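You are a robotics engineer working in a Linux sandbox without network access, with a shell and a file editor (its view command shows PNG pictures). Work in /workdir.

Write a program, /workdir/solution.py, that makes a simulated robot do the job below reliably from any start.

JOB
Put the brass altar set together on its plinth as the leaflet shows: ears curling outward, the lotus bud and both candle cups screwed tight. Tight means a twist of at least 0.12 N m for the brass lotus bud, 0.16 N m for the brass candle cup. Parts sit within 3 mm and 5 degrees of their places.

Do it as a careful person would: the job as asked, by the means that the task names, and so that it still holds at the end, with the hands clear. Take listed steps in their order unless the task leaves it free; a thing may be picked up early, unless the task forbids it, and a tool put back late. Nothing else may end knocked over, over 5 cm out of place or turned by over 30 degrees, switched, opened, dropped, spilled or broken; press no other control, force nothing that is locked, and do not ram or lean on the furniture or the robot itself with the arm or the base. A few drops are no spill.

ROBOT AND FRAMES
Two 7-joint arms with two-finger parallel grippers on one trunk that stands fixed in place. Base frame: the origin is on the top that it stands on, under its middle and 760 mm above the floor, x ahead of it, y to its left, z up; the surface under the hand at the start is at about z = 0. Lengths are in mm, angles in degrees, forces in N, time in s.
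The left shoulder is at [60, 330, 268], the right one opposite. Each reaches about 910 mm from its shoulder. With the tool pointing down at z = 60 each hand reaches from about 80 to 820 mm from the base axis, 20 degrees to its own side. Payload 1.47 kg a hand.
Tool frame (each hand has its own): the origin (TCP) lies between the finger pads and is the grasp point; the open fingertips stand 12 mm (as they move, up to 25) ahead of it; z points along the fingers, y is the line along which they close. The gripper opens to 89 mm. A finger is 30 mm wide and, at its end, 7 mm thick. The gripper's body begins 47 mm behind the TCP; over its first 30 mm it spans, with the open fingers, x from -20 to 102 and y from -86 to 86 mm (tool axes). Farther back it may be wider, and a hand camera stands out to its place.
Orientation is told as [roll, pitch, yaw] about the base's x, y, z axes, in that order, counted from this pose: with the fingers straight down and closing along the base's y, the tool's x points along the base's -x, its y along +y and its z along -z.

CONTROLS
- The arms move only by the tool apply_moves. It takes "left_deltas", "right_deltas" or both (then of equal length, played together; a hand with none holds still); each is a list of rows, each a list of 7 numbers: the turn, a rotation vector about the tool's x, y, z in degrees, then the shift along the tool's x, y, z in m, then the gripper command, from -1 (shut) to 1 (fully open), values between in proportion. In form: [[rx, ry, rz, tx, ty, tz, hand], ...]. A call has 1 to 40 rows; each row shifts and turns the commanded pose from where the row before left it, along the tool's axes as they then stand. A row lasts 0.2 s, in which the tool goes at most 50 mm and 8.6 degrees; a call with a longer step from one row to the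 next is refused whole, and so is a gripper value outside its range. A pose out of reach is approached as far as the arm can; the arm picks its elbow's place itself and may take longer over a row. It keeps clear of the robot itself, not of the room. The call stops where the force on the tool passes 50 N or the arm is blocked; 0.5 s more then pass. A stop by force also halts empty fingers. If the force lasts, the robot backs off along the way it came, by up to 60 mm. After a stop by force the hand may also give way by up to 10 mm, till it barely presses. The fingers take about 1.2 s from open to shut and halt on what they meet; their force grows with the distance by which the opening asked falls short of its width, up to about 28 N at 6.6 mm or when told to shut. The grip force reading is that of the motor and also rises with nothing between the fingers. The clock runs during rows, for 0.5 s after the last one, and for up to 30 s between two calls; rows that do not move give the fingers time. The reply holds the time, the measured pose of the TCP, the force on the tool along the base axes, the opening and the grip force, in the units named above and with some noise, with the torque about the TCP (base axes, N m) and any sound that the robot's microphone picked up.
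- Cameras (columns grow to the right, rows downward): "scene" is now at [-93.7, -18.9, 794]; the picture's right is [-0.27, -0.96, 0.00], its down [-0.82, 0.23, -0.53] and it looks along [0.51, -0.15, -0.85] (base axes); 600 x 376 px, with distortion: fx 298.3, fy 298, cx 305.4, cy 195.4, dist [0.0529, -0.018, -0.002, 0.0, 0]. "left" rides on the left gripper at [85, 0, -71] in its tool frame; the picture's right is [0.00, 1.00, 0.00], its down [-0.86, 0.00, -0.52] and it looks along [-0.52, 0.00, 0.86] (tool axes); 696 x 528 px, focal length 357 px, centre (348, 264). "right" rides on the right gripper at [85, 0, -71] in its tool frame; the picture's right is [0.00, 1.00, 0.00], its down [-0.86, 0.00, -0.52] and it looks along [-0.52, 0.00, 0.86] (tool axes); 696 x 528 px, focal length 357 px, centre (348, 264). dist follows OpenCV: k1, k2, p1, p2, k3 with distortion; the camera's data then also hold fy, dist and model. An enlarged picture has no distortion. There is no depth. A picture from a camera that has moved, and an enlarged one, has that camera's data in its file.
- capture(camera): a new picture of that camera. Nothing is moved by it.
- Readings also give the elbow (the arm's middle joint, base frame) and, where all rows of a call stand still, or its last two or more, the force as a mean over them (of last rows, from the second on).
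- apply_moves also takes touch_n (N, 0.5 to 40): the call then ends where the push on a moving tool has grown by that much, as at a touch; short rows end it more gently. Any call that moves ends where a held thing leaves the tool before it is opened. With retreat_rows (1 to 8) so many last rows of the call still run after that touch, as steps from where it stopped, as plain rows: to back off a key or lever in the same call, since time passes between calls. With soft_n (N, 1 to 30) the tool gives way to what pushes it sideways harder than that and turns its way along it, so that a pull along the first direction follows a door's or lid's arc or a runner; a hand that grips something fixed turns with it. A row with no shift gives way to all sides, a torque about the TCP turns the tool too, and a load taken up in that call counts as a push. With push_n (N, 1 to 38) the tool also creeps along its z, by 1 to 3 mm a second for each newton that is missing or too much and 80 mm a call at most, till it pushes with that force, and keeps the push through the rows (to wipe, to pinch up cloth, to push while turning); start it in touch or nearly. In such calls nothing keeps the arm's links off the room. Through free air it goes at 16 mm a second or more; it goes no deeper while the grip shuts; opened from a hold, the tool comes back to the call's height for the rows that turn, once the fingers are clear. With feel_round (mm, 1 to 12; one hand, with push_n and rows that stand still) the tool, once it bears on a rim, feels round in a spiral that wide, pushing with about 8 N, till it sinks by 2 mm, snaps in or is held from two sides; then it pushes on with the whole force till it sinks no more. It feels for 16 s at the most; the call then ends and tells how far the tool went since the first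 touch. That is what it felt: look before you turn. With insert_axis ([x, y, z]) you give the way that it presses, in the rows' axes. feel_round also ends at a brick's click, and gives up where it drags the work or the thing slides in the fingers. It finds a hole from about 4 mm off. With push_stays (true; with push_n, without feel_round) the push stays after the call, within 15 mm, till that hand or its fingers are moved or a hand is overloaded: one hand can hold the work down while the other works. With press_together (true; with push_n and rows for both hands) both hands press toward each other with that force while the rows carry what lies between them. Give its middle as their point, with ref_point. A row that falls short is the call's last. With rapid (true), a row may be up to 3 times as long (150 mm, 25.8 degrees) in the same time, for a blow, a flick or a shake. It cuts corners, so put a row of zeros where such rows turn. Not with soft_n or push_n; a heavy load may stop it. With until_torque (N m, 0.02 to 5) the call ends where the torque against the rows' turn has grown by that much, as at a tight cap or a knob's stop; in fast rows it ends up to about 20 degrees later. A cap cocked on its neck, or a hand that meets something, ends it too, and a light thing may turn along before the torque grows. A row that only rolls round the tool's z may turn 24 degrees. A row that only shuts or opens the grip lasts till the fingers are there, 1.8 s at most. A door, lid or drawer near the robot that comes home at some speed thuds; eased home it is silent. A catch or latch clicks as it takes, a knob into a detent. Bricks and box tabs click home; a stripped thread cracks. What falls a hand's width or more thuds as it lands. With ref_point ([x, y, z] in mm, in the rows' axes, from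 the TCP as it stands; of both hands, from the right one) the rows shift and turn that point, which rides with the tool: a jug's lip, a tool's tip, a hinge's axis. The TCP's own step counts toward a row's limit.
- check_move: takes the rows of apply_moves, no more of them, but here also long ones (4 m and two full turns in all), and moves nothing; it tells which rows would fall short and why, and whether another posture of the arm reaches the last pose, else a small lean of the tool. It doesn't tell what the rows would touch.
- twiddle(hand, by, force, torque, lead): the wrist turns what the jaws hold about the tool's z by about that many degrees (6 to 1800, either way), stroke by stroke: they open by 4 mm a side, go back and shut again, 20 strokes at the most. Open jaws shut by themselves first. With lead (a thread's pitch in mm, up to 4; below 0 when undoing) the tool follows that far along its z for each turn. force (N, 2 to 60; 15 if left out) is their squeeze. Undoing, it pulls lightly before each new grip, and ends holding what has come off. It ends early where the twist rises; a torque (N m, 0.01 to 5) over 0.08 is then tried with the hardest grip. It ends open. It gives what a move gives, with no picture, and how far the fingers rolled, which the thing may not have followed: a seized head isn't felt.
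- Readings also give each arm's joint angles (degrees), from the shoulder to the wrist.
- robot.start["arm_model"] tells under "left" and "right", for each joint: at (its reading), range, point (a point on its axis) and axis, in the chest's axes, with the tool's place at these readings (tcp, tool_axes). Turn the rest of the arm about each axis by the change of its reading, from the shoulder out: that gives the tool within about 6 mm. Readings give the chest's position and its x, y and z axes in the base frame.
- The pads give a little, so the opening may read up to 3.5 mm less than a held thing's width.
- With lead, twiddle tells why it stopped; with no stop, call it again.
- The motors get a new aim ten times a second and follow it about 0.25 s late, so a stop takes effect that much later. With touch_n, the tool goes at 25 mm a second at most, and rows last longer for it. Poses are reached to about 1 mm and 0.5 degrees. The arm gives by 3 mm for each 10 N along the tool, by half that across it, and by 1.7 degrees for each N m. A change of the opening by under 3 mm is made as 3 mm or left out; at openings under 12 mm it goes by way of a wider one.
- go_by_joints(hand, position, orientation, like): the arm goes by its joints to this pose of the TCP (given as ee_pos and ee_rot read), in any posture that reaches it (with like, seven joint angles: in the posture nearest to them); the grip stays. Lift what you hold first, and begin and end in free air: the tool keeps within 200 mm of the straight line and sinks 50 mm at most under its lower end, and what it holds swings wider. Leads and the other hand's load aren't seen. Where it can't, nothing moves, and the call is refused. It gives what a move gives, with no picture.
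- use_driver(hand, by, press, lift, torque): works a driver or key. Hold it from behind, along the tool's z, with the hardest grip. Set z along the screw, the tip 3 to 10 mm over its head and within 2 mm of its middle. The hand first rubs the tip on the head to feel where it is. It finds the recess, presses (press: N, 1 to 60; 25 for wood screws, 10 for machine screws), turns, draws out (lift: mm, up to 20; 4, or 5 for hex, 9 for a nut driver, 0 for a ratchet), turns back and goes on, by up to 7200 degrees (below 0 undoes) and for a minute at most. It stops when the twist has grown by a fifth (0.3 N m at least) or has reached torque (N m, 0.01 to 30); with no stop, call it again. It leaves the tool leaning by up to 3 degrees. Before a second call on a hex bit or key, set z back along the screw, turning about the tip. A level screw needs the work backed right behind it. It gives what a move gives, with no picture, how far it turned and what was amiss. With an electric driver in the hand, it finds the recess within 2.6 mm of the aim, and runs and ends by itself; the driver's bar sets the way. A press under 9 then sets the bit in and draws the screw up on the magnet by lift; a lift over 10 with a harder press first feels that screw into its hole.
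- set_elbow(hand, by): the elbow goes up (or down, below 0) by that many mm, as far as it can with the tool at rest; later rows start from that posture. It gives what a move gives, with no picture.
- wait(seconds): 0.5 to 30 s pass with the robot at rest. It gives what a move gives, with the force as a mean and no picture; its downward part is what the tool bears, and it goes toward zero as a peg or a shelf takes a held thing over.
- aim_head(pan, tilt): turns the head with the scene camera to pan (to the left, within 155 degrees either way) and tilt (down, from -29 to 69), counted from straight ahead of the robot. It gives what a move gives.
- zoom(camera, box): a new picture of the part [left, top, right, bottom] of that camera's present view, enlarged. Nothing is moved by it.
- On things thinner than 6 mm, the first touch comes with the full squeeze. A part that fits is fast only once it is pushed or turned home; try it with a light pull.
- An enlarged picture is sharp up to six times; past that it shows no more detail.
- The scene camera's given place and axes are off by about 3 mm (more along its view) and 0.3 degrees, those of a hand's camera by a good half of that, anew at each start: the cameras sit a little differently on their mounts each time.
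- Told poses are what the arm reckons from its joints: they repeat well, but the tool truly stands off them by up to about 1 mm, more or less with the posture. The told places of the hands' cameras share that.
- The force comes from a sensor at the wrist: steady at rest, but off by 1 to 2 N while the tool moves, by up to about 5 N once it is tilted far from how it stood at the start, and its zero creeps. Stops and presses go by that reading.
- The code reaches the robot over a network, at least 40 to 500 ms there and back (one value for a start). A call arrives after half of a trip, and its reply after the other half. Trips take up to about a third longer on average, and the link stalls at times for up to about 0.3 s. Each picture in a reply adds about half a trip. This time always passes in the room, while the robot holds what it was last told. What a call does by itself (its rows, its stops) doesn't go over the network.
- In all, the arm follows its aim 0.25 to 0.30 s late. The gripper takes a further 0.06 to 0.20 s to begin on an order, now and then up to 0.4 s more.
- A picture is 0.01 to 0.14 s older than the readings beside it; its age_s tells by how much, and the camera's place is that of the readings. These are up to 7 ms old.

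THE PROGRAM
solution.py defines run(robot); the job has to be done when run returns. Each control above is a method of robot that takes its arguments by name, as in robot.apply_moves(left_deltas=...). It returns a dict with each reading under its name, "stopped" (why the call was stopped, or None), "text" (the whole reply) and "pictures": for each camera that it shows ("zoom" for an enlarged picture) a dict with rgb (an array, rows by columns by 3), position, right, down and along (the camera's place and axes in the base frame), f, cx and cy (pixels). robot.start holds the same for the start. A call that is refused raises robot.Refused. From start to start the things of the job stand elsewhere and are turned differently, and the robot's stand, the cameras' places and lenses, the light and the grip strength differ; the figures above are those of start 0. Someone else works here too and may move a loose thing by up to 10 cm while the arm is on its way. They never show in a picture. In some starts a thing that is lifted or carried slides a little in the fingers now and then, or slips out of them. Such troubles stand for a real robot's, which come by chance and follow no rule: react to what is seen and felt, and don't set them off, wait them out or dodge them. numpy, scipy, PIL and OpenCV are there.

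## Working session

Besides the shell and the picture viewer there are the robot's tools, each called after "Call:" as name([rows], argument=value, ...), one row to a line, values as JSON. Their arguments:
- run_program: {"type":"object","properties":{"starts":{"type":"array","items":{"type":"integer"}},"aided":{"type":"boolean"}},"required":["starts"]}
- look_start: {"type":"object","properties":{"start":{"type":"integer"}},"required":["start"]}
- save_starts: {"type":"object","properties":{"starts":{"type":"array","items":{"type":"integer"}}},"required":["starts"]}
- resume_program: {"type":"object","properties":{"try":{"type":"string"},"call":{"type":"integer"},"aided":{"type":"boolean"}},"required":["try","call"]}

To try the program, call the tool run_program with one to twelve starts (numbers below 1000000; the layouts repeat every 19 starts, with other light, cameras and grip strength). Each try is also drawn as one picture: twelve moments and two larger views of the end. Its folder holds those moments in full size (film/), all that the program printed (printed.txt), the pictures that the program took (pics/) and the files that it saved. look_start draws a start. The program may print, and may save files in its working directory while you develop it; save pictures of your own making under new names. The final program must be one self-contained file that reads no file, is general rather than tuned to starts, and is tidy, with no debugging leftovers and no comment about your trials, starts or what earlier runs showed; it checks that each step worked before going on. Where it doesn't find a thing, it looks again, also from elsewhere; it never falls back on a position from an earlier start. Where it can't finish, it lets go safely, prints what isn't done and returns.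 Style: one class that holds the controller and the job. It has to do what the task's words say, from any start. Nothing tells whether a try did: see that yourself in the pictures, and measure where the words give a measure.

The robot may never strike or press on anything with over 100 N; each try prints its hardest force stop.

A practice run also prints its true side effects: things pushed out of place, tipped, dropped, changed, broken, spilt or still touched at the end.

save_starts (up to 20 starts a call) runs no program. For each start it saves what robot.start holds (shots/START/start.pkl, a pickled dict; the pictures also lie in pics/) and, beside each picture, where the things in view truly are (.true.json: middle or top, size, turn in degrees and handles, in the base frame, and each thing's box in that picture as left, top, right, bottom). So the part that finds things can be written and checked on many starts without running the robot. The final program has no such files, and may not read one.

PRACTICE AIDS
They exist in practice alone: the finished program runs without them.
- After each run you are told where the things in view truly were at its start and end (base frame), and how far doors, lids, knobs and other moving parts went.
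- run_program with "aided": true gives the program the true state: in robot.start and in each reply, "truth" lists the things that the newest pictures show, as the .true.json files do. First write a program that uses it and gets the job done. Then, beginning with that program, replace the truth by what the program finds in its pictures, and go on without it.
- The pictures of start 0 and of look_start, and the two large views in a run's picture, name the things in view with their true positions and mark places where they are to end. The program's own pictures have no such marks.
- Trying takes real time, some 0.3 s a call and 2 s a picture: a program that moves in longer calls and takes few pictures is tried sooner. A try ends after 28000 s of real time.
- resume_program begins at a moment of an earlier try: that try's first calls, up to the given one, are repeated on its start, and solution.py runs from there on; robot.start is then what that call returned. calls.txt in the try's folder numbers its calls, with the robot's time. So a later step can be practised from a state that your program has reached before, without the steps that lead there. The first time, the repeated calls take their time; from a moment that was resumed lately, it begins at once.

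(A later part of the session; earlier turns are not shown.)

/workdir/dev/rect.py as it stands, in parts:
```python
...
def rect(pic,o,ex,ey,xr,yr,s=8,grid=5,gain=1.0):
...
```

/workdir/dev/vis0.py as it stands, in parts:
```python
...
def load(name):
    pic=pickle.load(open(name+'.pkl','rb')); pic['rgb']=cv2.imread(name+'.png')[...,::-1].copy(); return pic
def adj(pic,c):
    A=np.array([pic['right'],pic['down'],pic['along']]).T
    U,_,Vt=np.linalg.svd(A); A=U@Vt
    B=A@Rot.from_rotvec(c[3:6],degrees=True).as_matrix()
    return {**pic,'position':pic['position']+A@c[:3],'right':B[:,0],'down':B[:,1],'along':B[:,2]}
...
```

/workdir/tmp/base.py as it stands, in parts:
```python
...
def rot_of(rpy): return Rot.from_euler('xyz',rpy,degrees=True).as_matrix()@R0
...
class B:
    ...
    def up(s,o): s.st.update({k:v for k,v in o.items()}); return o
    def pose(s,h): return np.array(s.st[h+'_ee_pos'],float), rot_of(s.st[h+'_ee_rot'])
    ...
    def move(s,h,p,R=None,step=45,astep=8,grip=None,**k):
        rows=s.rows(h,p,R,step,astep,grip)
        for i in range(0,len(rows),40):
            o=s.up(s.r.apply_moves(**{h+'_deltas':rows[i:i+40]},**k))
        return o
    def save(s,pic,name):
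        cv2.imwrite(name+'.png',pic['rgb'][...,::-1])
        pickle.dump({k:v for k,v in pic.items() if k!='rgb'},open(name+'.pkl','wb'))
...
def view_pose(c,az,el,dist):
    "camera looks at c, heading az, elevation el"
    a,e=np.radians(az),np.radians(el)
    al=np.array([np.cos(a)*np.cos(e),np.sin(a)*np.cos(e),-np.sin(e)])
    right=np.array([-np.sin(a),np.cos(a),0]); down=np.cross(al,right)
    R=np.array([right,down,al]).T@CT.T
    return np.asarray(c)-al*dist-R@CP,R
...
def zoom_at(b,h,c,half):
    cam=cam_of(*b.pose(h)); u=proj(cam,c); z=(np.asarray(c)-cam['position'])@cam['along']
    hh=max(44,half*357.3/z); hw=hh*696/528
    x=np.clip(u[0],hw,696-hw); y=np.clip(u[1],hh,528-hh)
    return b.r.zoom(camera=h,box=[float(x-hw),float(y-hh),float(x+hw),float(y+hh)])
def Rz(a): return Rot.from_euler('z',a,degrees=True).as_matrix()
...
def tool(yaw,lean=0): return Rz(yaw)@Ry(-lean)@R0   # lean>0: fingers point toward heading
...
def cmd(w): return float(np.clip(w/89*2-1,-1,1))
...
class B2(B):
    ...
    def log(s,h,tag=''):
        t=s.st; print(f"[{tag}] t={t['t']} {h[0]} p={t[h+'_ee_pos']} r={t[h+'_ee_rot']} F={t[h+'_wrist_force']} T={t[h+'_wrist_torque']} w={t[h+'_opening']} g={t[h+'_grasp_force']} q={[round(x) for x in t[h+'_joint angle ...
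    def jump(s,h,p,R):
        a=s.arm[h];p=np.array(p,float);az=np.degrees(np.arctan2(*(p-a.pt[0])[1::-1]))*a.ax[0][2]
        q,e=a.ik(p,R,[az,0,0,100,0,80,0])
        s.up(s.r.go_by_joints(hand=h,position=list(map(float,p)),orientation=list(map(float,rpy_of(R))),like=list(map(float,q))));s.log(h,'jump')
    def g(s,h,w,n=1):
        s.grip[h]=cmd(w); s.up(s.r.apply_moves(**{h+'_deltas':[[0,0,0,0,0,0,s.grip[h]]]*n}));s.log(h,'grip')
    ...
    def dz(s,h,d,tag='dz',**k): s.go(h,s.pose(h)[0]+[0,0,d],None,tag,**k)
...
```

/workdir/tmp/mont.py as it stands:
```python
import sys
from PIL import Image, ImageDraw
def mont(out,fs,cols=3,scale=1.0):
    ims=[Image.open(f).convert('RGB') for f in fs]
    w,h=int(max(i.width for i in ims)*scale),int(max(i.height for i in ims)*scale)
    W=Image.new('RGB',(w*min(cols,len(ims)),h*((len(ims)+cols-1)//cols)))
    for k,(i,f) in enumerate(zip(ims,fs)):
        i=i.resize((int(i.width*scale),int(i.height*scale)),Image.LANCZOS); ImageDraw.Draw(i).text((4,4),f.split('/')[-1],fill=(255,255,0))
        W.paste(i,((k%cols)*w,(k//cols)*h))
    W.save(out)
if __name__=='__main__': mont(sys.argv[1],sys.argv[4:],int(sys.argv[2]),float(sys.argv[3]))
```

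View /workdir/runs/012_start25/film.png

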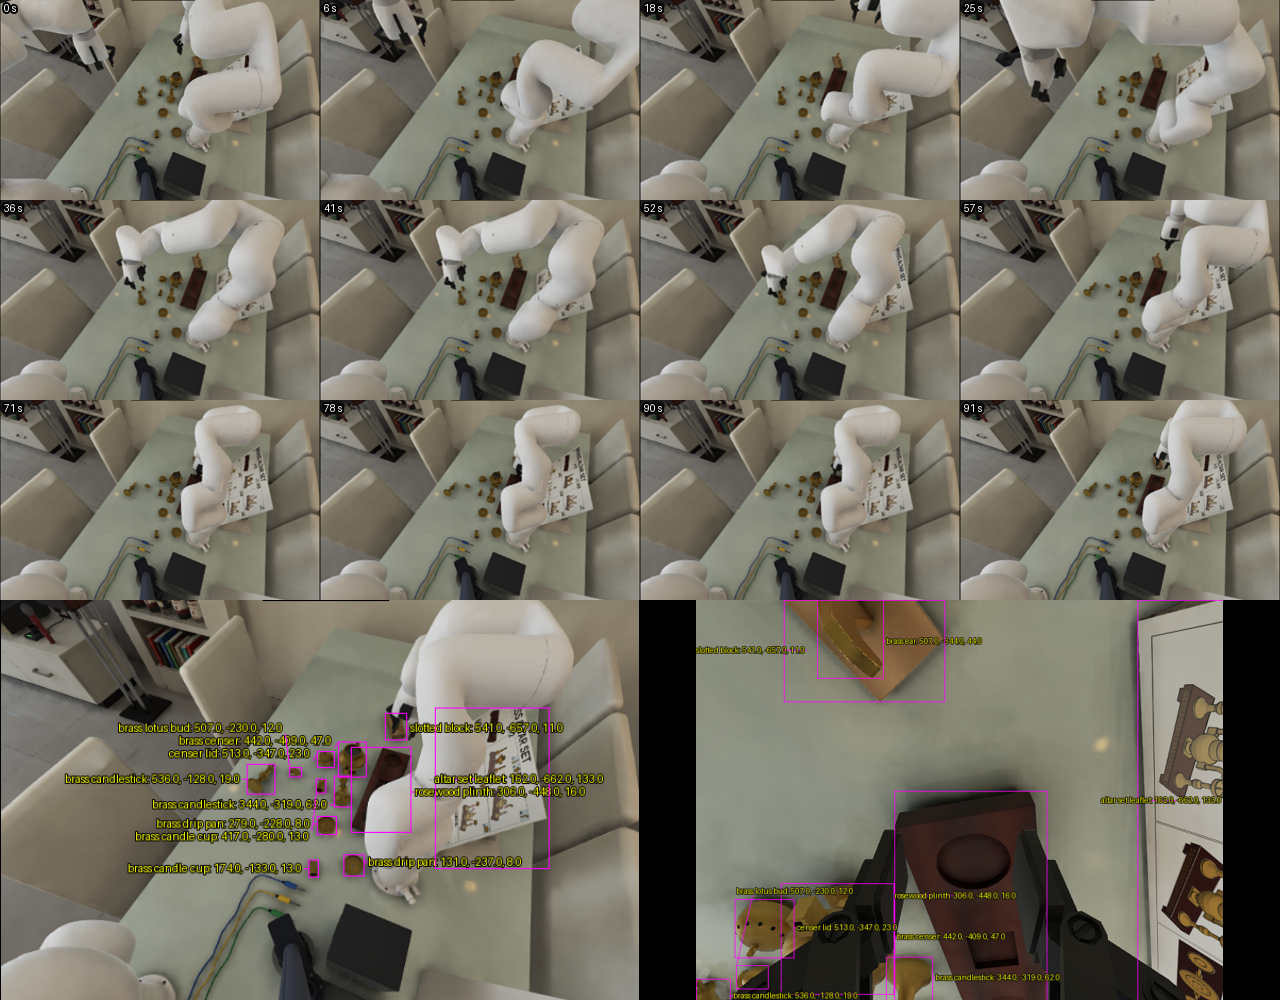

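```bash
cd /workdir && grep -v '^MODEL=' tmp/base.py > tmp/b && mv tmp/b tmp/base.py && cat tmp/base.py > solution.py && cat >> solution.py <<'E'
def run(robot):
    b=B2(robot); TR=[]; b.log=lambda *a:None
    def note(o):
        for t in o['truth']:
            if not any(x['name']==t['name'] and np.linalg.norm(np.subtract(x['centre'],t['centre']))<15 for x in TR): TR.append(t)
    def stop(h,az,r=430,z=420,lean=-25):
        sh=b.arm[h].pt[0]*[1,1,0]; b.jump(h,sh+Rz(az)@[r,0,z],tool(az+180,lean))
    def keep(o,h,name):
        note(o); b.save({**list(o['pictures'].values())[0],'truth':o['truth'],'hand':h,'st':{k:v for k,v in b.st.items() if k not in('pictures','truth')}},name)
    n=0
    for h in ('left','right'): p=b.pose(h)[0]; b.move(h,[p[0],p[1],430])
    stop('right',-75)
    for h,azs in (('left',(-70,-35,60)),('right',(-75,-45,-15,15,45,75))):
        for az in azs:
            if h=='left' and az==60: stop(h,az,300); continue
            stop(h,az); keep(robot.capture(camera=h),h,f'sv{n}'); n+=1
    pickle.dump(TR,open('truth.pkl','wb'))
    h='right'; sh=np.array([60,-330,0]); n=0
    P=[t for t in TR if 'plinth' in t['name']][0]; C=np.array(P['centre'])*[1,1,0]
    az=np.degrees(np.arctan2(*(C-sh)[1::-1]))+180
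    b.jump(h,C+[0,0,380],tool(az))
    for z,ys in ((270,(-110,0,110)),(160,(110,0,-110))):
        for y in ys:
            b.move(h,C+[0,0,z],tool(az+y)); b.up(robot.wait(seconds=.5))
            keep(zoom_at(b,h,C+[0,0,32],75),h,f'cal{n}'); 
            if y==0: keep(robot.capture(camera=h),h,f'wide{n}')
            n+=1
    b.dz(h,100)
E
```

```text
(no output)
```

Call:
run_program(starts=[29,30,32,34,37,39,43,44], aided=true)

```text
start 29: the program ran to its end; ended at 65 s after 42 calls; force stops 0; side effects: none; picture: runs/013_start29/film.png
truly, at the start (base frame, mm): rosewood plinth middle [370.0, -159.0, 16.0], turned -39.0 degrees; brass censer middle [289.0, -262.0, 47.0], turned -44.0 degrees; brass ear middle [142.0, 42.0, 44.0], turned -36.0 degrees; brass ear middle [195.0, 4.0, 44.0], turned -36.0 degrees; censer lid middle [262.0, -551.0, 23.0], turned 92.0 degrees; brass candlestick middle [492.0, -396.0, 62.0], turned 11.0 degrees; brass drip pan middle [536.0, -317.0, 8.0], turned -39.0 degrees; brass candlestick middle [364.0, -376.0, 62.0], turned 10.0 degrees; brass drip pan middle [581.0, -463.0, 8.0], turned -108.0 degrees; brass lotus bud middle [156.0, -129.0, 13.0], turned -65.0 degrees; brass candle cup middle [526.0, -538.0, 13.0], turned -76.0 degrees; altar set leaflet middle [462.0, 41.0, 133.0], turned -31.0 degrees; slotted block middle [165.0, 25.0, 11.0], turned -36.0 degrees; blue plug middle [619.0, -549.0, 7.0], turned -39.0 degrees; yellow plug middle [650.0, -574.0, 7.0], turned -39.0 degrees
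truly, at the end (base frame, mm): rosewood plinth middle [370.0, -159.0, 16.0], turned -39.0 degrees; brass censer middle [289.0, -262.0, 47.0], turned -44.0 degrees; brass ear middle [142.0, 42.0, 44.0], turned -36.0 degrees; brass ear middle [195.0, 4.0, 44.0], turned -36.0 degrees; censer lid middle [262.0, -551.0, 23.0], turned 92.0 degrees; brass candlestick middle [492.0, -396.0, 62.0], turned 11.0 degrees; brass drip pan middle [536.0, -317.0, 8.0], turned -39.0 degrees; brass candlestick middle [364.0, -376.0, 62.0], turned 10.0 degrees; brass drip pan middle [581.0, -463.0, 8.0], turned -108.0 degrees; brass lotus bud middle [156.0, -129.0, 13.0], turned -65.0 degrees; brass candle cup middle [195.0, -435.0, 13.0], turned -16.0 degrees; brass candle cup middle [526.0, -538.0, 13.0], turned -76.0 degrees; altar set leaflet middle [462.0, 41.0, 133.0], turned -31.0 degrees; slotted block middle [165.0, 25.0, 11.0], turned -36.0 degrees

start 30: the program ran to its end; ended at 56 s after 42 calls; force stops 0; side effects: none; picture: runs/013_start30/film.png
truly, at the start (base frame, mm): rosewood plinth middle [405.0, -87.0, 16.0], turned -38.0 degrees; brass censer middle [339.0, -208.0, 47.0], turned -41.0 degrees; brass ear middle [125.0, 53.0, 44.0], turned -40.0 degrees; brass ear middle [175.0, 11.0, 44.0], turned -40.0 degrees; censer lid middle [191.0, -140.0, 23.0], turned -74.0 degrees; brass candlestick middle [486.0, -279.0, 62.0], turned 160.0 degrees; brass drip pan middle [573.0, -242.0, 8.0], turned -38.0 degrees; brass candlestick middle [420.0, -340.0, 62.0], turned 82.0 degrees; brass drip pan middle [660.0, -359.0, 8.0], turned -11.0 degrees; brass lotus bud middle [415.0, -431.0, 13.0], turned 132.0 degrees; brass candle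 cup middle [565.0, -340.0, 13.0], turned -80.0 degrees; altar set leaflet middle [505.0, 97.0, 133.0], turned -33.0 degrees; blue plug middle [660.0, -473.0, 7.0], turned -38.0 degrees; yellow plug middle [692.0, -497.0, 7.0], turned -38.0 degrees; green plug middle [723.0, -522.0, 7.0], turned -38.0 degrees
truly, at the end (base frame, mm): rosewood plinth middle [405.0, -87.0, 16.0], turned -38.0 degrees; brass censer middle [339.0, -208.0, 47.0], turned -41.0 degrees; brass ear middle [125.0, 53.0, 44.0], turned -40.0 degrees; brass ear middle [175.0, 11.0, 44.0], turned -40.0 degrees; censer lid middle [191.0, -140.0, 23.0], turned -74.0 degrees; brass candlestick middle [486.0, -279.0, 62.0], turned 160.0 degrees; brass drip pan middle [573.0, -242.0, 8.0], turned -38.0 degrees; brass candlestick middle [420.0, -340.0, 62.0], turned 82.0 degrees; brass drip pan middle [660.0, -359.0, 8.0], turned -11.0 degrees; brass lotus bud middle [415.0, -431.0, 13.0], turned 132.0 degrees; brass candle cup middle [221.0, -413.0, 13.0], turned 11.0 degrees; brass candle cup middle [565.0, -340.0, 13.0], turned -80.0 degrees; altar set leaflet middle [505.0, 97.0, 133.0], turned -33.0 degrees; slotted block middle [147.0, 35.0, 11.0], turned -40.0 degrees

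start 32: the program ran to its end; ended at 65 s after 42 calls; force stops 0; side effects: none; picture: runs/013_start32/film.png
truly, at the start (base frame, mm): rosewood plinth middle [333.0, -173.0, 16.0], turned -40.0 degrees; brass censer middle [251.0, -278.0, 47.0], turned -41.0 degrees; brass ear middle [121.0, 27.0, 44.0], turned -44.0 degrees; brass ear middle [168.0, -18.0, 44.0], turned -44.0 degrees; censer lid middle [250.0, -439.0, 23.0], turned -138.0 degrees; brass candlestick middle [74.0, -119.0, 62.0], turned -56.0 degrees; brass drip pan middle [473.0, -347.0, 8.0], turned -36.0 degrees; brass candlestick middle [332.0, -521.0, 62.0], turned 155.0 degrees; brass drip pan middle [486.0, -473.0, 8.0], turned -114.0 degrees; brass lotus bud middle [193.0, -490.0, 13.0], turned -28.0 degrees; brass candle cup middle [333.0, -386.0, 13.0], turned 76.0 degrees; brass candle cup middle [588.0, -456.0, 13.0], turned 7.0 degrees; altar set leaflet middle [410.0, 24.0, 133.0], turned -38.0 degrees; slotted block middle [141.0, 7.0, 11.0], turned -44.0 degrees
truly, at the end (base frame, mm): rosewood plinth middle [333.0, -173.0, 16.0], turned -40.0 degrees; brass censer middle [251.0, -278.0, 47.0], turned -41.0 degrees; brass ear middle [121.0, 27.0, 44.0], turned -44.0 degrees; brass ear middle [168.0, -18.0, 44.0], turned -44.0 degrees; censer lid middle [250.0, -439.0, 23.0], turned -138.0 degrees; brass candlestick middle [74.0, -119.0, 62.0], turned -56.0 degrees; brass drip pan middle [473.0, -347.0, 8.0], turned -36.0 degrees; brass candlestick middle [332.0, -521.0, 62.0], turned 155.0 degrees; brass drip pan middle [486.0, -473.0, 8.0], turned -114.0 degrees; brass candle cup middle [333.0, -386.0, 13.0], turned 76.0 degrees; brass candle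 cup middle [588.0, -456.0, 13.0], turned 7.0 degrees; altar set leaflet middle [410.0, 24.0, 133.0], turned -38.0 degrees; slotted block middle [141.0, 7.0, 11.0], turned -44.0 degrees

start 34: the program ran to its end; ended at 56 s after 42 calls; force stops 0; side effects: none; picture: runs/013_start34/film.png
truly, at the start (base frame, mm): rosewood plinth middle [328.0, -140.0, 16.0], turned -43.0 degrees; brass censer middle [167.0, -166.0, 47.0], turned 139.0 degrees; brass ear middle [116.0, 68.0, 44.0], turned -29.0 degrees; brass ear middle [173.0, 37.0, 44.0], turned -29.0 degrees; brass candlestick middle [344.0, -315.0, 62.0], turned 13.0 degrees; brass drip pan middle [447.0, -370.0, 8.0], turned 122.0 degrees; brass candlestick middle [289.0, -385.0, 62.0], turned 140.0 degrees; brass drip pan middle [550.0, -395.0, 8.0], turned -63.0 degrees; brass lotus bud middle [332.0, -480.0, 13.0], turned 164.0 degrees; brass candle cup middle [233.0, -322.0, 13.0], turned 146.0 degrees; brass candle cup middle [600.0, -485.0, 13.0], turned -79.0 degrees; altar set leaflet middle [469.0, 39.0, 133.0], turned -35.0 degrees; blue plug middle [548.0, -547.0, 7.0], turned -43.0 degrees; yellow plug middle [577.0, -574.0, 7.0], turned -43.0 degrees; green plug middle [606.0, -602.0, 7.0], turned -43.0 degrees; slotted block middle [141.0, 54.0, 11.0], turned -29.0 degrees
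truly, at the end (base frame, mm): rosewood plinth middle [328.0, -140.0, 16.0], turned -43.0 degrees; brass censer middle [167.0, -166.0, 47.0], turned 139.0 degrees; brass ear middle [116.0, 68.0, 44.0], turned -29.0 degrees; brass ear middle [173.0, 37.0, 44.0], turned -29.0 degrees; censer lid middle [199.0, -467.0, 23.0], turned -56.0 degrees; brass candlestick middle [344.0, -315.0, 62.0], turned 13.0 degrees; brass drip pan middle [447.0, -370.0, 8.0], turned 122.0 degrees; brass candlestick middle [289.0, -385.0, 62.0], turned 140.0 degrees; brass drip pan middle [550.0, -395.0, 8.0], turned -63.0 degrees; brass lotus bud middle [332.0, -480.0, 13.0], turned 164.0 degrees; brass candle cup middle [233.0, -322.0, 13.0], turned 146.0 degrees; brass candle cup middle [600.0, -485.0, 13.0], turned -79.0 degrees; altar set leaflet middle [469.0, 39.0, 133.0], turned -35.0 degrees; slotted block middle [141.0, 54.0, 11.0], turned -29.0 degrees

start 37: the program ran to its end; ended at 56 s after 42 calls; force stops 0; side effects: none; picture: runs/013_start37/film.png
truly, at the start (base frame, mm): rosewood plinth middle [352.0, -479.0, 16.0], turned 136.0 degrees; brass censer middle [427.0, -376.0, 47.0], turned 141.0 degrees; brass ear middle [642.0, -636.0, 44.0], turned 151.0 degrees; brass ear middle [585.0, -604.0, 44.0], turned 151.0 degrees; censer lid middle [288.0, -223.0, 23.0], turned -18.0 degrees; brass candlestick middle [544.0, -468.0, 62.0], turned -169.0 degrees; brass drip pan middle [209.0, -313.0, 8.0], turned 137.0 degrees; brass candlestick middle [550.0, -162.0, 62.0], turned -92.0 degrees; brass drip pan middle [183.0, -204.0, 8.0], turned -49.0 degrees; brass lotus bud middle [485.0, -261.0, 13.0], turned 149.0 degrees; brass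 candle cup middle [407.0, -134.0, 13.0], turned -68.0 degrees; brass candle cup middle [245.0, -126.0, 13.0], turned -128.0 degrees; altar set leaflet middle [232.0, -644.0, 133.0], turned 140.0 degrees; blue plug middle [136.0, -70.0, 7.0], turned 136.0 degrees; slotted block middle [617.0, -622.0, 11.0], turned 151.0 degrees; yellow plug middle [107.0, -43.0, 7.0], turned 136.0 degrees
truly, at the end (base frame, mm): rosewood plinth middle [352.0, -479.0, 16.0], turned 136.0 degrees; brass censer middle [427.0, -376.0, 47.0], turned 141.0 degrees; brass ear middle [642.0, -636.0, 44.0], turned 151.0 degrees; brass ear middle [585.0, -604.0, 44.0], turned 151.0 degrees; censer lid middle [288.0, -223.0, 23.0], turned -18.0 degrees; brass candlestick middle [544.0, -468.0, 62.0], turned -169.0 degrees; brass drip pan middle [209.0, -313.0, 8.0], turned 137.0 degrees; brass candlestick middle [550.0, -162.0, 62.0], turned -92.0 degrees; brass drip pan middle [183.0, -204.0, 8.0], turned -49.0 degrees; brass lotus bud middle [485.0, -261.0, 13.0], turned 149.0 degrees; brass candle cup middle [407.0, -134.0, 13.0], turned -68.0 degrees; brass candle cup middle [245.0, -126.0, 13.0], turned -128.0 degrees; altar set leaflet middle [232.0, -644.0, 133.0], turned 140.0 degrees; slotted block middle [617.0, -622.0, 11.0], turned 151.0 degrees

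start 39: the program ran to its end; ended at 57 s after 42 calls; force stops 0; side effects: none; picture: runs/013_start39/film.png
truly, at the start (base frame, mm): rosewood plinth middle [362.0, -110.0, 16.0], turned -40.0 degrees; brass censer middle [250.0, -184.0, 47.0], turned -38.0 degrees; brass ear middle [133.0, 74.0, 44.0], turned -36.0 degrees; brass ear middle [186.0, 36.0, 44.0], turned -36.0 degrees; censer lid middle [395.0, -362.0, 23.0], turned 106.0 degrees; brass candlestick middle [230.0, -359.0, 62.0], turned 2.0 degrees; brass drip pan middle [507.0, -275.0, 8.0], turned -41.0 degrees; brass candlestick middle [322.0, -281.0, 62.0], turned 154.0 degrees; brass drip pan middle [501.0, -442.0, 8.0], turned -11.0 degrees; brass lotus bud middle [155.0, -122.0, 13.0], turned 179.0 degrees; brass candle cup middle [311.0, -438.0, 13.0], turned 23.0 degrees; brass candle cup middle [584.0, -373.0, 13.0], turned -119.0 degrees; altar set leaflet middle [474.0, 64.0, 133.0], turned -37.0 degrees; blue plug middle [607.0, -503.0, 7.0], turned -40.0 degrees; yellow plug middle [638.0, -528.0, 7.0], turned -40.0 degrees; green plug middle [668.0, -554.0, 7.0], turned -40.0 degrees
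truly, at the end (base frame, mm): rosewood plinth middle [362.0, -110.0, 16.0], turned -40.0 degrees; brass censer middle [250.0, -184.0, 47.0], turned -38.0 degrees; brass ear middle [133.0, 74.0, 44.0], turned -36.0 degrees; brass ear middle [186.0, 36.0, 44.0], turned -36.0 degrees; censer lid middle [395.0, -362.0, 23.0], turned 106.0 degrees; brass candlestick middle [230.0, -359.0, 62.0], turned 2.0 degrees; brass drip pan middle [507.0, -275.0, 8.0], turned -41.0 degrees; brass candlestick middle [322.0, -281.0, 62.0], turned 154.0 degrees; brass drip pan middle [501.0, -442.0, 8.0], turned -11.0 degrees; brass lotus bud middle [155.0, -122.0, 13.0], turned 179.0 degrees; brass candle cup middle [311.0, -438.0, 13.0], turned 23.0 degrees; brass candle cup middle [584.0, -373.0, 13.0], turned -119.0 degrees; altar set leaflet middle [474.0, 64.0, 133.0], turned -37.0 degrees; slotted block middle [157.0, 57.0, 11.0], turned -36.0 degrees

start 43: the program ran to its end; ended at 77 s after 42 calls; force stops 0; side effects: none; picture: runs/013_start43/film.png
truly, at the start (base frame, mm): rosewood plinth middle [410.0, -63.0, 16.0], turned -96.0 degrees; brass censer middle [295.0, 19.0, 47.0], turned -88.0 degrees; brass ear middle [376.0, 234.0, 44.0], turned -62.0 degrees; brass ear middle [407.0, 177.0, 44.0], turned -62.0 degrees; censer lid middle [160.0, -55.0, 23.0], turned -116.0 degrees; brass candlestick middle [298.0, -140.0, 62.0], turned 57.0 degrees; brass drip pan middle [321.0, -270.0, 8.0], turned -3.0 degrees; brass candlestick middle [47.0, -103.0, 62.0], turned -34.0 degrees; brass drip pan middle [306.0, -462.0, 8.0], turned -13.0 degrees; brass lotus bud middle [135.0, -190.0, 13.0], turned -162.0 degrees; brass candle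 cup middle [182.0, -299.0, 13.0], turned -171.0 degrees; brass candle cup middle [252.0, -378.0, 13.0], turned -98.0 degrees; slotted block middle [389.0, 209.0, 11.0], turned -62.0 degrees; altar set leaflet middle [647.0, 15.0, 133.0], turned -111.0 degrees; left party speaker middle [424.0, -592.0, 87.0], turned -96.0 degrees
truly, at the end (base frame, mm): rosewood plinth middle [410.0, -63.0, 16.0], turned -96.0 degrees; brass censer middle [295.0, 19.0, 47.0], turned -88.0 degrees; brass ear middle [376.0, 234.0, 44.0], turned -62.0 degrees; brass ear middle [407.0, 177.0, 44.0], turned -62.0 degrees; censer lid middle [160.0, -55.0, 23.0], turned -116.0 degrees; brass candlestick middle [298.0, -140.0, 62.0], turned 57.0 degrees; brass drip pan middle [321.0, -270.0, 8.0], turned -3.0 degrees; brass candlestick middle [47.0, -103.0, 62.0], turned -34.0 degrees; brass drip pan middle [306.0, -462.0, 8.0], turned -13.0 degrees; brass lotus bud middle [135.0, -190.0, 13.0], turned -162.0 degrees; brass candle cup middle [182.0, -299.0, 13.0], turned -171.0 degrees; brass candle cup middle [252.0, -378.0, 13.0], turned -98.0 degrees; altar set leaflet middle [647.0, 15.0, 133.0], turned -111.0 degrees; slotted block middle [389.0, 209.0, 11.0], turned -62.0 degrees

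start 44: the program ran to its end; ended at 76 s after 42 calls; force stops 0; side effects: none; picture: runs/013_start44/film.png
truly, at the start (base frame, mm): rosewood plinth middle [347.0, -500.0, 16.0], turned 132.0 degrees; brass censer middle [442.0, -409.0, 47.0], turned 132.0 degrees; brass ear middle [568.0, -667.0, 44.0], turned 160.0 degrees; brass ear middle [507.0, -644.0, 44.0], turned 160.0 degrees; censer lid middle [513.0, -347.0, 23.0], turned 131.0 degrees; brass candlestick middle [344.0, -319.0, 62.0], turned 128.0 degrees; brass drip pan middle [279.0, -228.0, 8.0], turned -3.0 degrees; brass candlestick middle [415.0, -145.0, 62.0], turned 133.0 degrees; brass drip pan middle [131.0, -237.0, 8.0], turned 131.0 degrees; brass lotus bud middle [494.0, -192.0, 13.0], turned -8.0 degrees; brass candle cup middle [417.0, -280.0, 13.0], turned -128.0 degrees; brass candle cup middle [174.0, -133.0, 13.0], turned -114.0 degrees; altar set leaflet middle [162.0, -662.0, 133.0], turned 141.0 degrees; slotted block middle [541.0, -657.0, 11.0], turned 160.0 degrees; blue plug middle [152.0, -66.0, 7.0], turned 131.0 degrees
truly, at the end (base frame, mm): rosewood plinth middle [347.0, -500.0, 16.0], turned 132.0 degrees; brass censer middle [442.0, -409.0, 47.0], turned 132.0 degrees; brass ear middle [568.0, -667.0, 44.0], turned 160.0 degrees; brass ear middle [507.0, -644.0, 44.0], turned 160.0 degrees; censer lid middle [513.0, -347.0, 23.0], turned 131.0 degrees; brass candlestick middle [344.0, -319.0, 62.0], turned 128.0 degrees; brass drip pan middle [279.0, -228.0, 8.0], turned -3.0 degrees; brass candlestick middle [415.0, -145.0, 62.0], turned 133.0 degrees; brass drip pan middle [131.0, -237.0, 8.0], turned 131.0 degrees; brass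 lotus bud middle [494.0, -192.0, 13.0], turned -8.0 degrees; brass candle cup middle [417.0, -280.0, 13.0], turned -128.0 degrees; brass candle cup middle [174.0, -133.0, 13.0], turned -114.0 degrees; altar set leaflet middle [162.0, -662.0, 133.0], turned 141.0 degrees; slotted block middle [541.0, -657.0, 11.0], turned 160.0 degrees
```

```bash
cd /workdir && cat tmp/base.py > solution.py && cat >> solution.py <<'E'
def run(robot):
    b=B2(robot); log=b.log; b.log=lambda *a:None
    def keep(o,h,name):
        b.save({**list(o['pictures'].values())[0],'truth':o['truth'],'hand':h,'st':{k:v for k,v in b.st.items() if k not in('pictures','truth')}},name)
    for h in ('left','right'): p=b.pose(h)[0]; b.move(h,[p[0],p[1],430])
    h='right'; H=np.array([380,-380,250.])
    b.jump(h,H,tool(180))
    b.jump('left',*view_pose(H+[0,0,70],-70,0,450))
    for k,(y,w) in enumerate(((200,89),(110,89),(110,58),(110,25),(110,6))):
        b.move(h,H,tool(y)); b.g(h,w); keep(zoom_at(b,'left',H+[0,0,90],130),'left',f'hand{k}'); keep(robot.capture(camera=h),h,f'own{k}')
    b.g(h,89)
    b.jump('left',[210,590,420],tool(240))
    b.jump(h,*view_pose([0,0,200],160,15,480)); keep(robot.capture(camera=h),h,'pole0')
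    b.jump(h,*view_pose([0,0,450],160,5,480)); keep(robot.capture(camera=h),h,'pole1')
    E=np.array([217,79,0])+Rz(-60)[:,0]*25.7
    b.jump(h,E+[0,0,330],tool(240))
    for k,y in enumerate((120,165,210,255,300,345,390)):
        b.move(h,E+[0,0,150],tool(y)); keep(zoom_at(b,h,E+[0,0,40],55),h,f'ear{k}')
    b.move(h,E+[0,0,150],tool(300),grip=cmd(25)); b.move(h,E+[0,0,60],tool(300),step=10); b.g(h,0); log(h,'grip')
    keep(zoom_at(b,h,E+[0,0,40],45),h,'eargrip')
    b.dz(h,25,step=3); log(h,'lift'); b.dz(h,60); keep(zoom_at(b,h,b.pose(h)[0]-[0,0,20],45),h,'earheld')
    H=np.array([200,-20,160.]); b.move(h,H,tool(300))
    b.jump('left',*view_pose(H-[0,0,20],-100,20,260))
    for k,y in enumerate((350,305,260,215,170)):
        b.move(h,H,tool(y)); keep(zoom_at(b,'left',H-[0,0,15],45),'left',f'tenon{k}')
E
```

```text
(no output)
```

Call:
run_program(starts=[0], aided=true)

```text
start 0: the program ran to its end; ended at 93 s after 64 calls; force stops 0; side effects: al ear1 is still touched; picture: runs/014_start0/film.png
truly, at the start (base frame, mm): rosewood plinth middle [400.0, -109.0, 16.0], turned -43.0 degrees; brass censer middle [223.0, -115.0, 47.0], turned 137.0 degrees; brass ear middle [202.0, 104.0, 44.0], turned -60.0 degrees; brass ear middle [235.0, 48.0, 44.0], turned -60.0 degrees; censer lid middle [511.0, -354.0, 23.0], turned 173.0 degrees; brass drip pan middle [323.0, -274.0, 8.0], turned 128.0 degrees; brass candlestick middle [395.0, -435.0, 62.0], turned 143.0 degrees; brass drip pan middle [621.0, -409.0, 8.0], turned -21.0 degrees; brass lotus bud middle [411.0, -250.0, 13.0], turned 116.0 degrees; brass candle cup middle [302.0, -445.0, 13.0], turned -12.0 degrees; brass candle cup middle [535.0, -472.0, 13.0],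 turned 45.0 degrees; altar set leaflet middle [552.0, 87.0, 133.0], turned -42.0 degrees; blue plug middle [624.0, -513.0, 7.0], turned -43.0 degrees; slotted block middle [217.0, 79.0, 11.0], turned -60.0 degrees; yellow plug middle [653.0, -540.0, 7.0], turned -43.0 degrees
truly, at the end (base frame, mm): rosewood plinth middle [400.0, -109.0, 16.0], turned -43.0 degrees; brass censer middle [223.0, -115.0, 47.0], turned 137.0 degrees; brass ear middle [202.0, 104.0, 44.0], turned -60.0 degrees; brass ear middle [189.0, -18.0, 144.0], turned 170.0 degrees; brass candlestick middle [199.0, -425.0, 62.0], turned 145.0 degrees; brass drip pan middle [323.0, -274.0, 8.0], turned 128.0 degrees; brass drip pan middle [621.0, -409.0, 8.0], turned -21.0 degrees; brass lotus bud middle [411.0, -250.0, 13.0], turned 116.0 degrees; brass candle cup middle [535.0, -472.0, 13.0], turned 45.0 degrees; slotted block middle [217.0, 79.0, 11.0], turned -60.0 degrees; altar set leaflet middle [552.0, 87.0, 133.0], turned -42.0 degrees
[grip] t=72.0 r p=[230.0, 57.0, 60.3] r=[0.1, 0.1, -59.7] F=[-0.1, 0.2, 0.1] T=[-0.03, -0.01, -0.01] w=5.9 g=27.0 q=[52, 8, 14, 139, -4, 33, -51] stop=None []
[lift] t=75.2 r p=[230.3, 56.8, 85.9] r=[0.2, 0.1, -59.7] F=[0.0, 0.2, -0.4] T=[-0.03, 0.01, 0.0] w=5.9 g=27.6 q=[52, 5, 15, 138, -2, 38, -53] stop=None []
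```

```bash
cd /workdir && D=runs/014_start0; python tmp/mont.py tmp/a.png 4 0.7 $D/hand{0,1,3}.png $D/pole0.png $D/ear{0,2,4}.png $D/eargrip.png $D/earheld.png $D/tenon{0,1}.png runs/013_start29/cal4.png; cat dev/rect.py
```

```text
from vis0 import *
def rect(pic,o,ex,ey,xr,yr,s=8,grid=5,gain=1.0):
    xs=np.arange(xr[0],xr[1],1/s); ys=np.arange(yr[1],yr[0],-1/s)
    P=np.asarray(o)+xs[None,:,None]*np.asarray(ex)+ys[:,None,None]*np.asarray(ey)
    u=proj(pic,P).astype(np.float32)
    im=cv2.remap(pic['rgb'][...,::-1].copy(),u[...,0],u[...,1],cv2.INTER_CUBIC)
    im=np.clip(im*gain,0,255).astype(np.uint8)
    for x in np.arange(np.ceil(xr[0]/grid)*grid,xr[1],grid):
        for y in np.arange(np.ceil(yr[0]/grid)*grid,yr[1],grid):
            cv2.circle(im,(int(round((x-xr[0])*s)),int(round((yr[1]-y)*s))),1,(255,255,0),-1)
        if x%(2*grid)==0: cv2.putText(im,str(int(x)),(int((x-xr[0])*s)-8,12),0,.4,(255,255,255))
    for y in np.arange(np.ceil(yr[0]/grid)*grid,yr[1],grid):
        if y%(2*grid)==0: cv2.putText(im,str(int(y)),(2,int((yr[1]-y)*s)+4),0,.4,(255,255,255))
    return im
if __name__=='__main__':
    d=pickle.load(open('dim.pkl','rb')); D='/workdir/runs/004_start0/'
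    def L(n):
        c=adj(load(D+n),d['cam']); c['position']=c['position']+d['off'].get(D+n,0); return c
    X=d['X']['censer0']; R=Rz(X[3])
    ims=[rect(L('censer0_'+v),[X[0],X[1],65],R[:,0]*sg,R[:,1]*sg,(40,70),(-10,10),16,2,1.3) for sg in (1,-1) for v in ('0_88','40_55','130_55')]
    A=np.vstack([np.hstack(ims[:3]),np.hstack(ims[3:])])
    R=Rz(120)
    e=[rect(L('ears_30_45'),[217,79,0],R[:,0],[0,0,1],(-65,65),(0,90),7,5,1.2)]
    e.append(rect(L('ears_90_88'),[217,79,22],R[:,0],R[:,1],(-65,65),(-45,45),7,5,1.2))
    B=np.hstack(e)
    W=np.zeros((A.shape[0]+B.shape[0],B.shape[1],3),np.uint8); W[:A.shape[0],:A.shape[1]]=A; W[A.shape[0]:]=B
    cv2.imwrite('/workdir/tmp/a.png',W)
```

View /workdir/tmp/a.png

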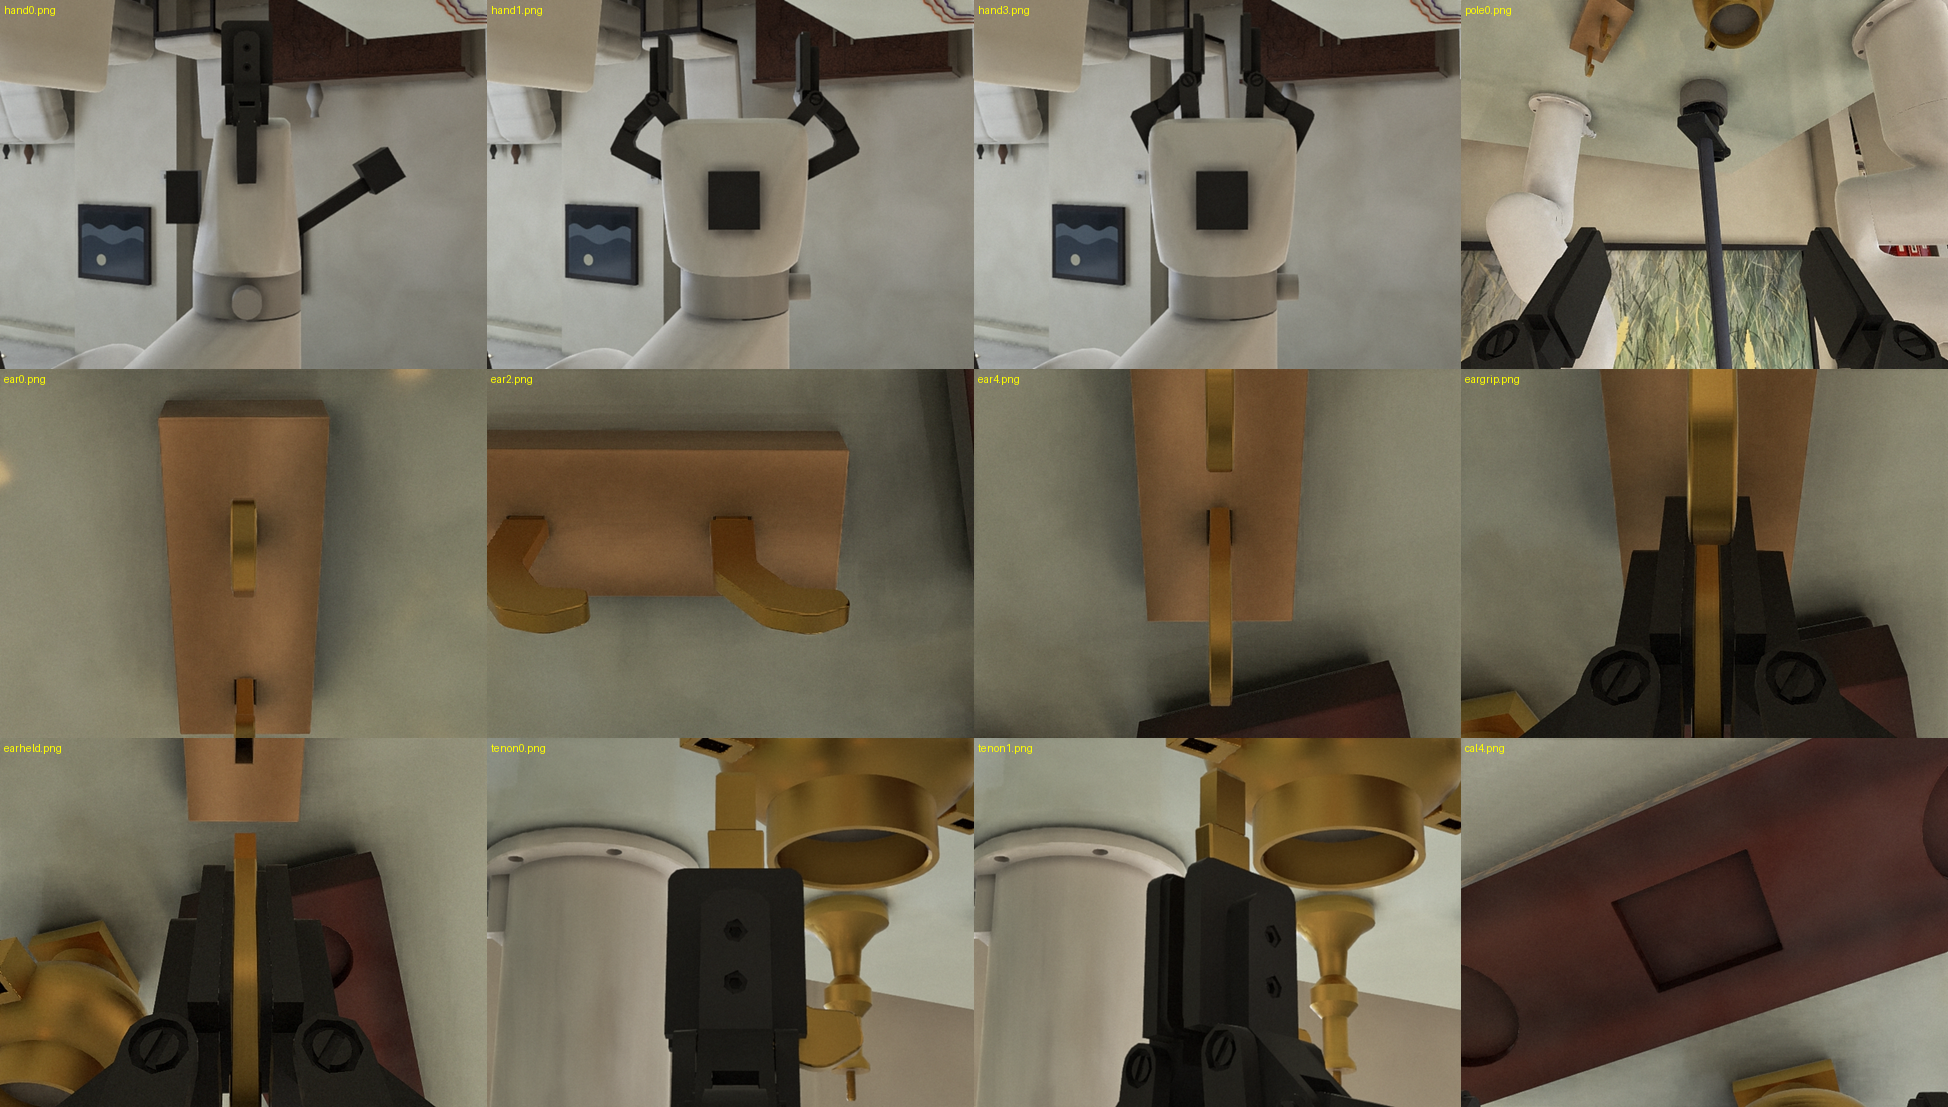

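```bash
cd /workdir/dev && cat > r3.py <<'E'
from rect import *
import sys; sys.path.insert(0,'../tmp')
from base import rot_of
D='/workdir/runs/014_start0/'; cam=pickle.load(open('dim.pkl','rb'))['cam']
def T(p): return np.array(p['st']['right_ee_pos']),rot_of(p['st']['right_ee_rot'])
ims=[]
for k,ax in ((0,0),(1,1),(3,1)):
    p=load(D+f'hand{k}'); t,R=T(p); ims.append(rect(p,t,R[:,ax],-R[:,2],(-110,110),(-40,200),3,10,1.3))
A=np.hstack(ims)
E=np.array([217,79,0])+Rz(-60)[:,0]*25.7
e=[]
for k,sg in ((2,1),(6,-1)):
    p=adj(load(D+f'ear{k}'),cam); e.append(rect(p,E+sg*3*Rz(-60)[:,1],Rz(-60)[:,0],[0,0,1],(-15,35),(15,90),10,5,1.4))
p=load(D+'tenon0'); t,R=T(p); e.append(rect(p,t+R[:,2]*60,-R[:,0],-R[:,2],(-15,35),(0,75),10,5,1.4))
B=np.hstack(e)
W=np.zeros((A.shape[0]+B.shape[0],A.shape[1],3),np.uint8); W[:A.shape[0],:A.shape[1]]=A; W[A.shape[0]:,:B.shape[1]]=B
cv2.imwrite('/workdir/tmp/a.png',W)
E
python r3.py
```

```text
(no output)
```

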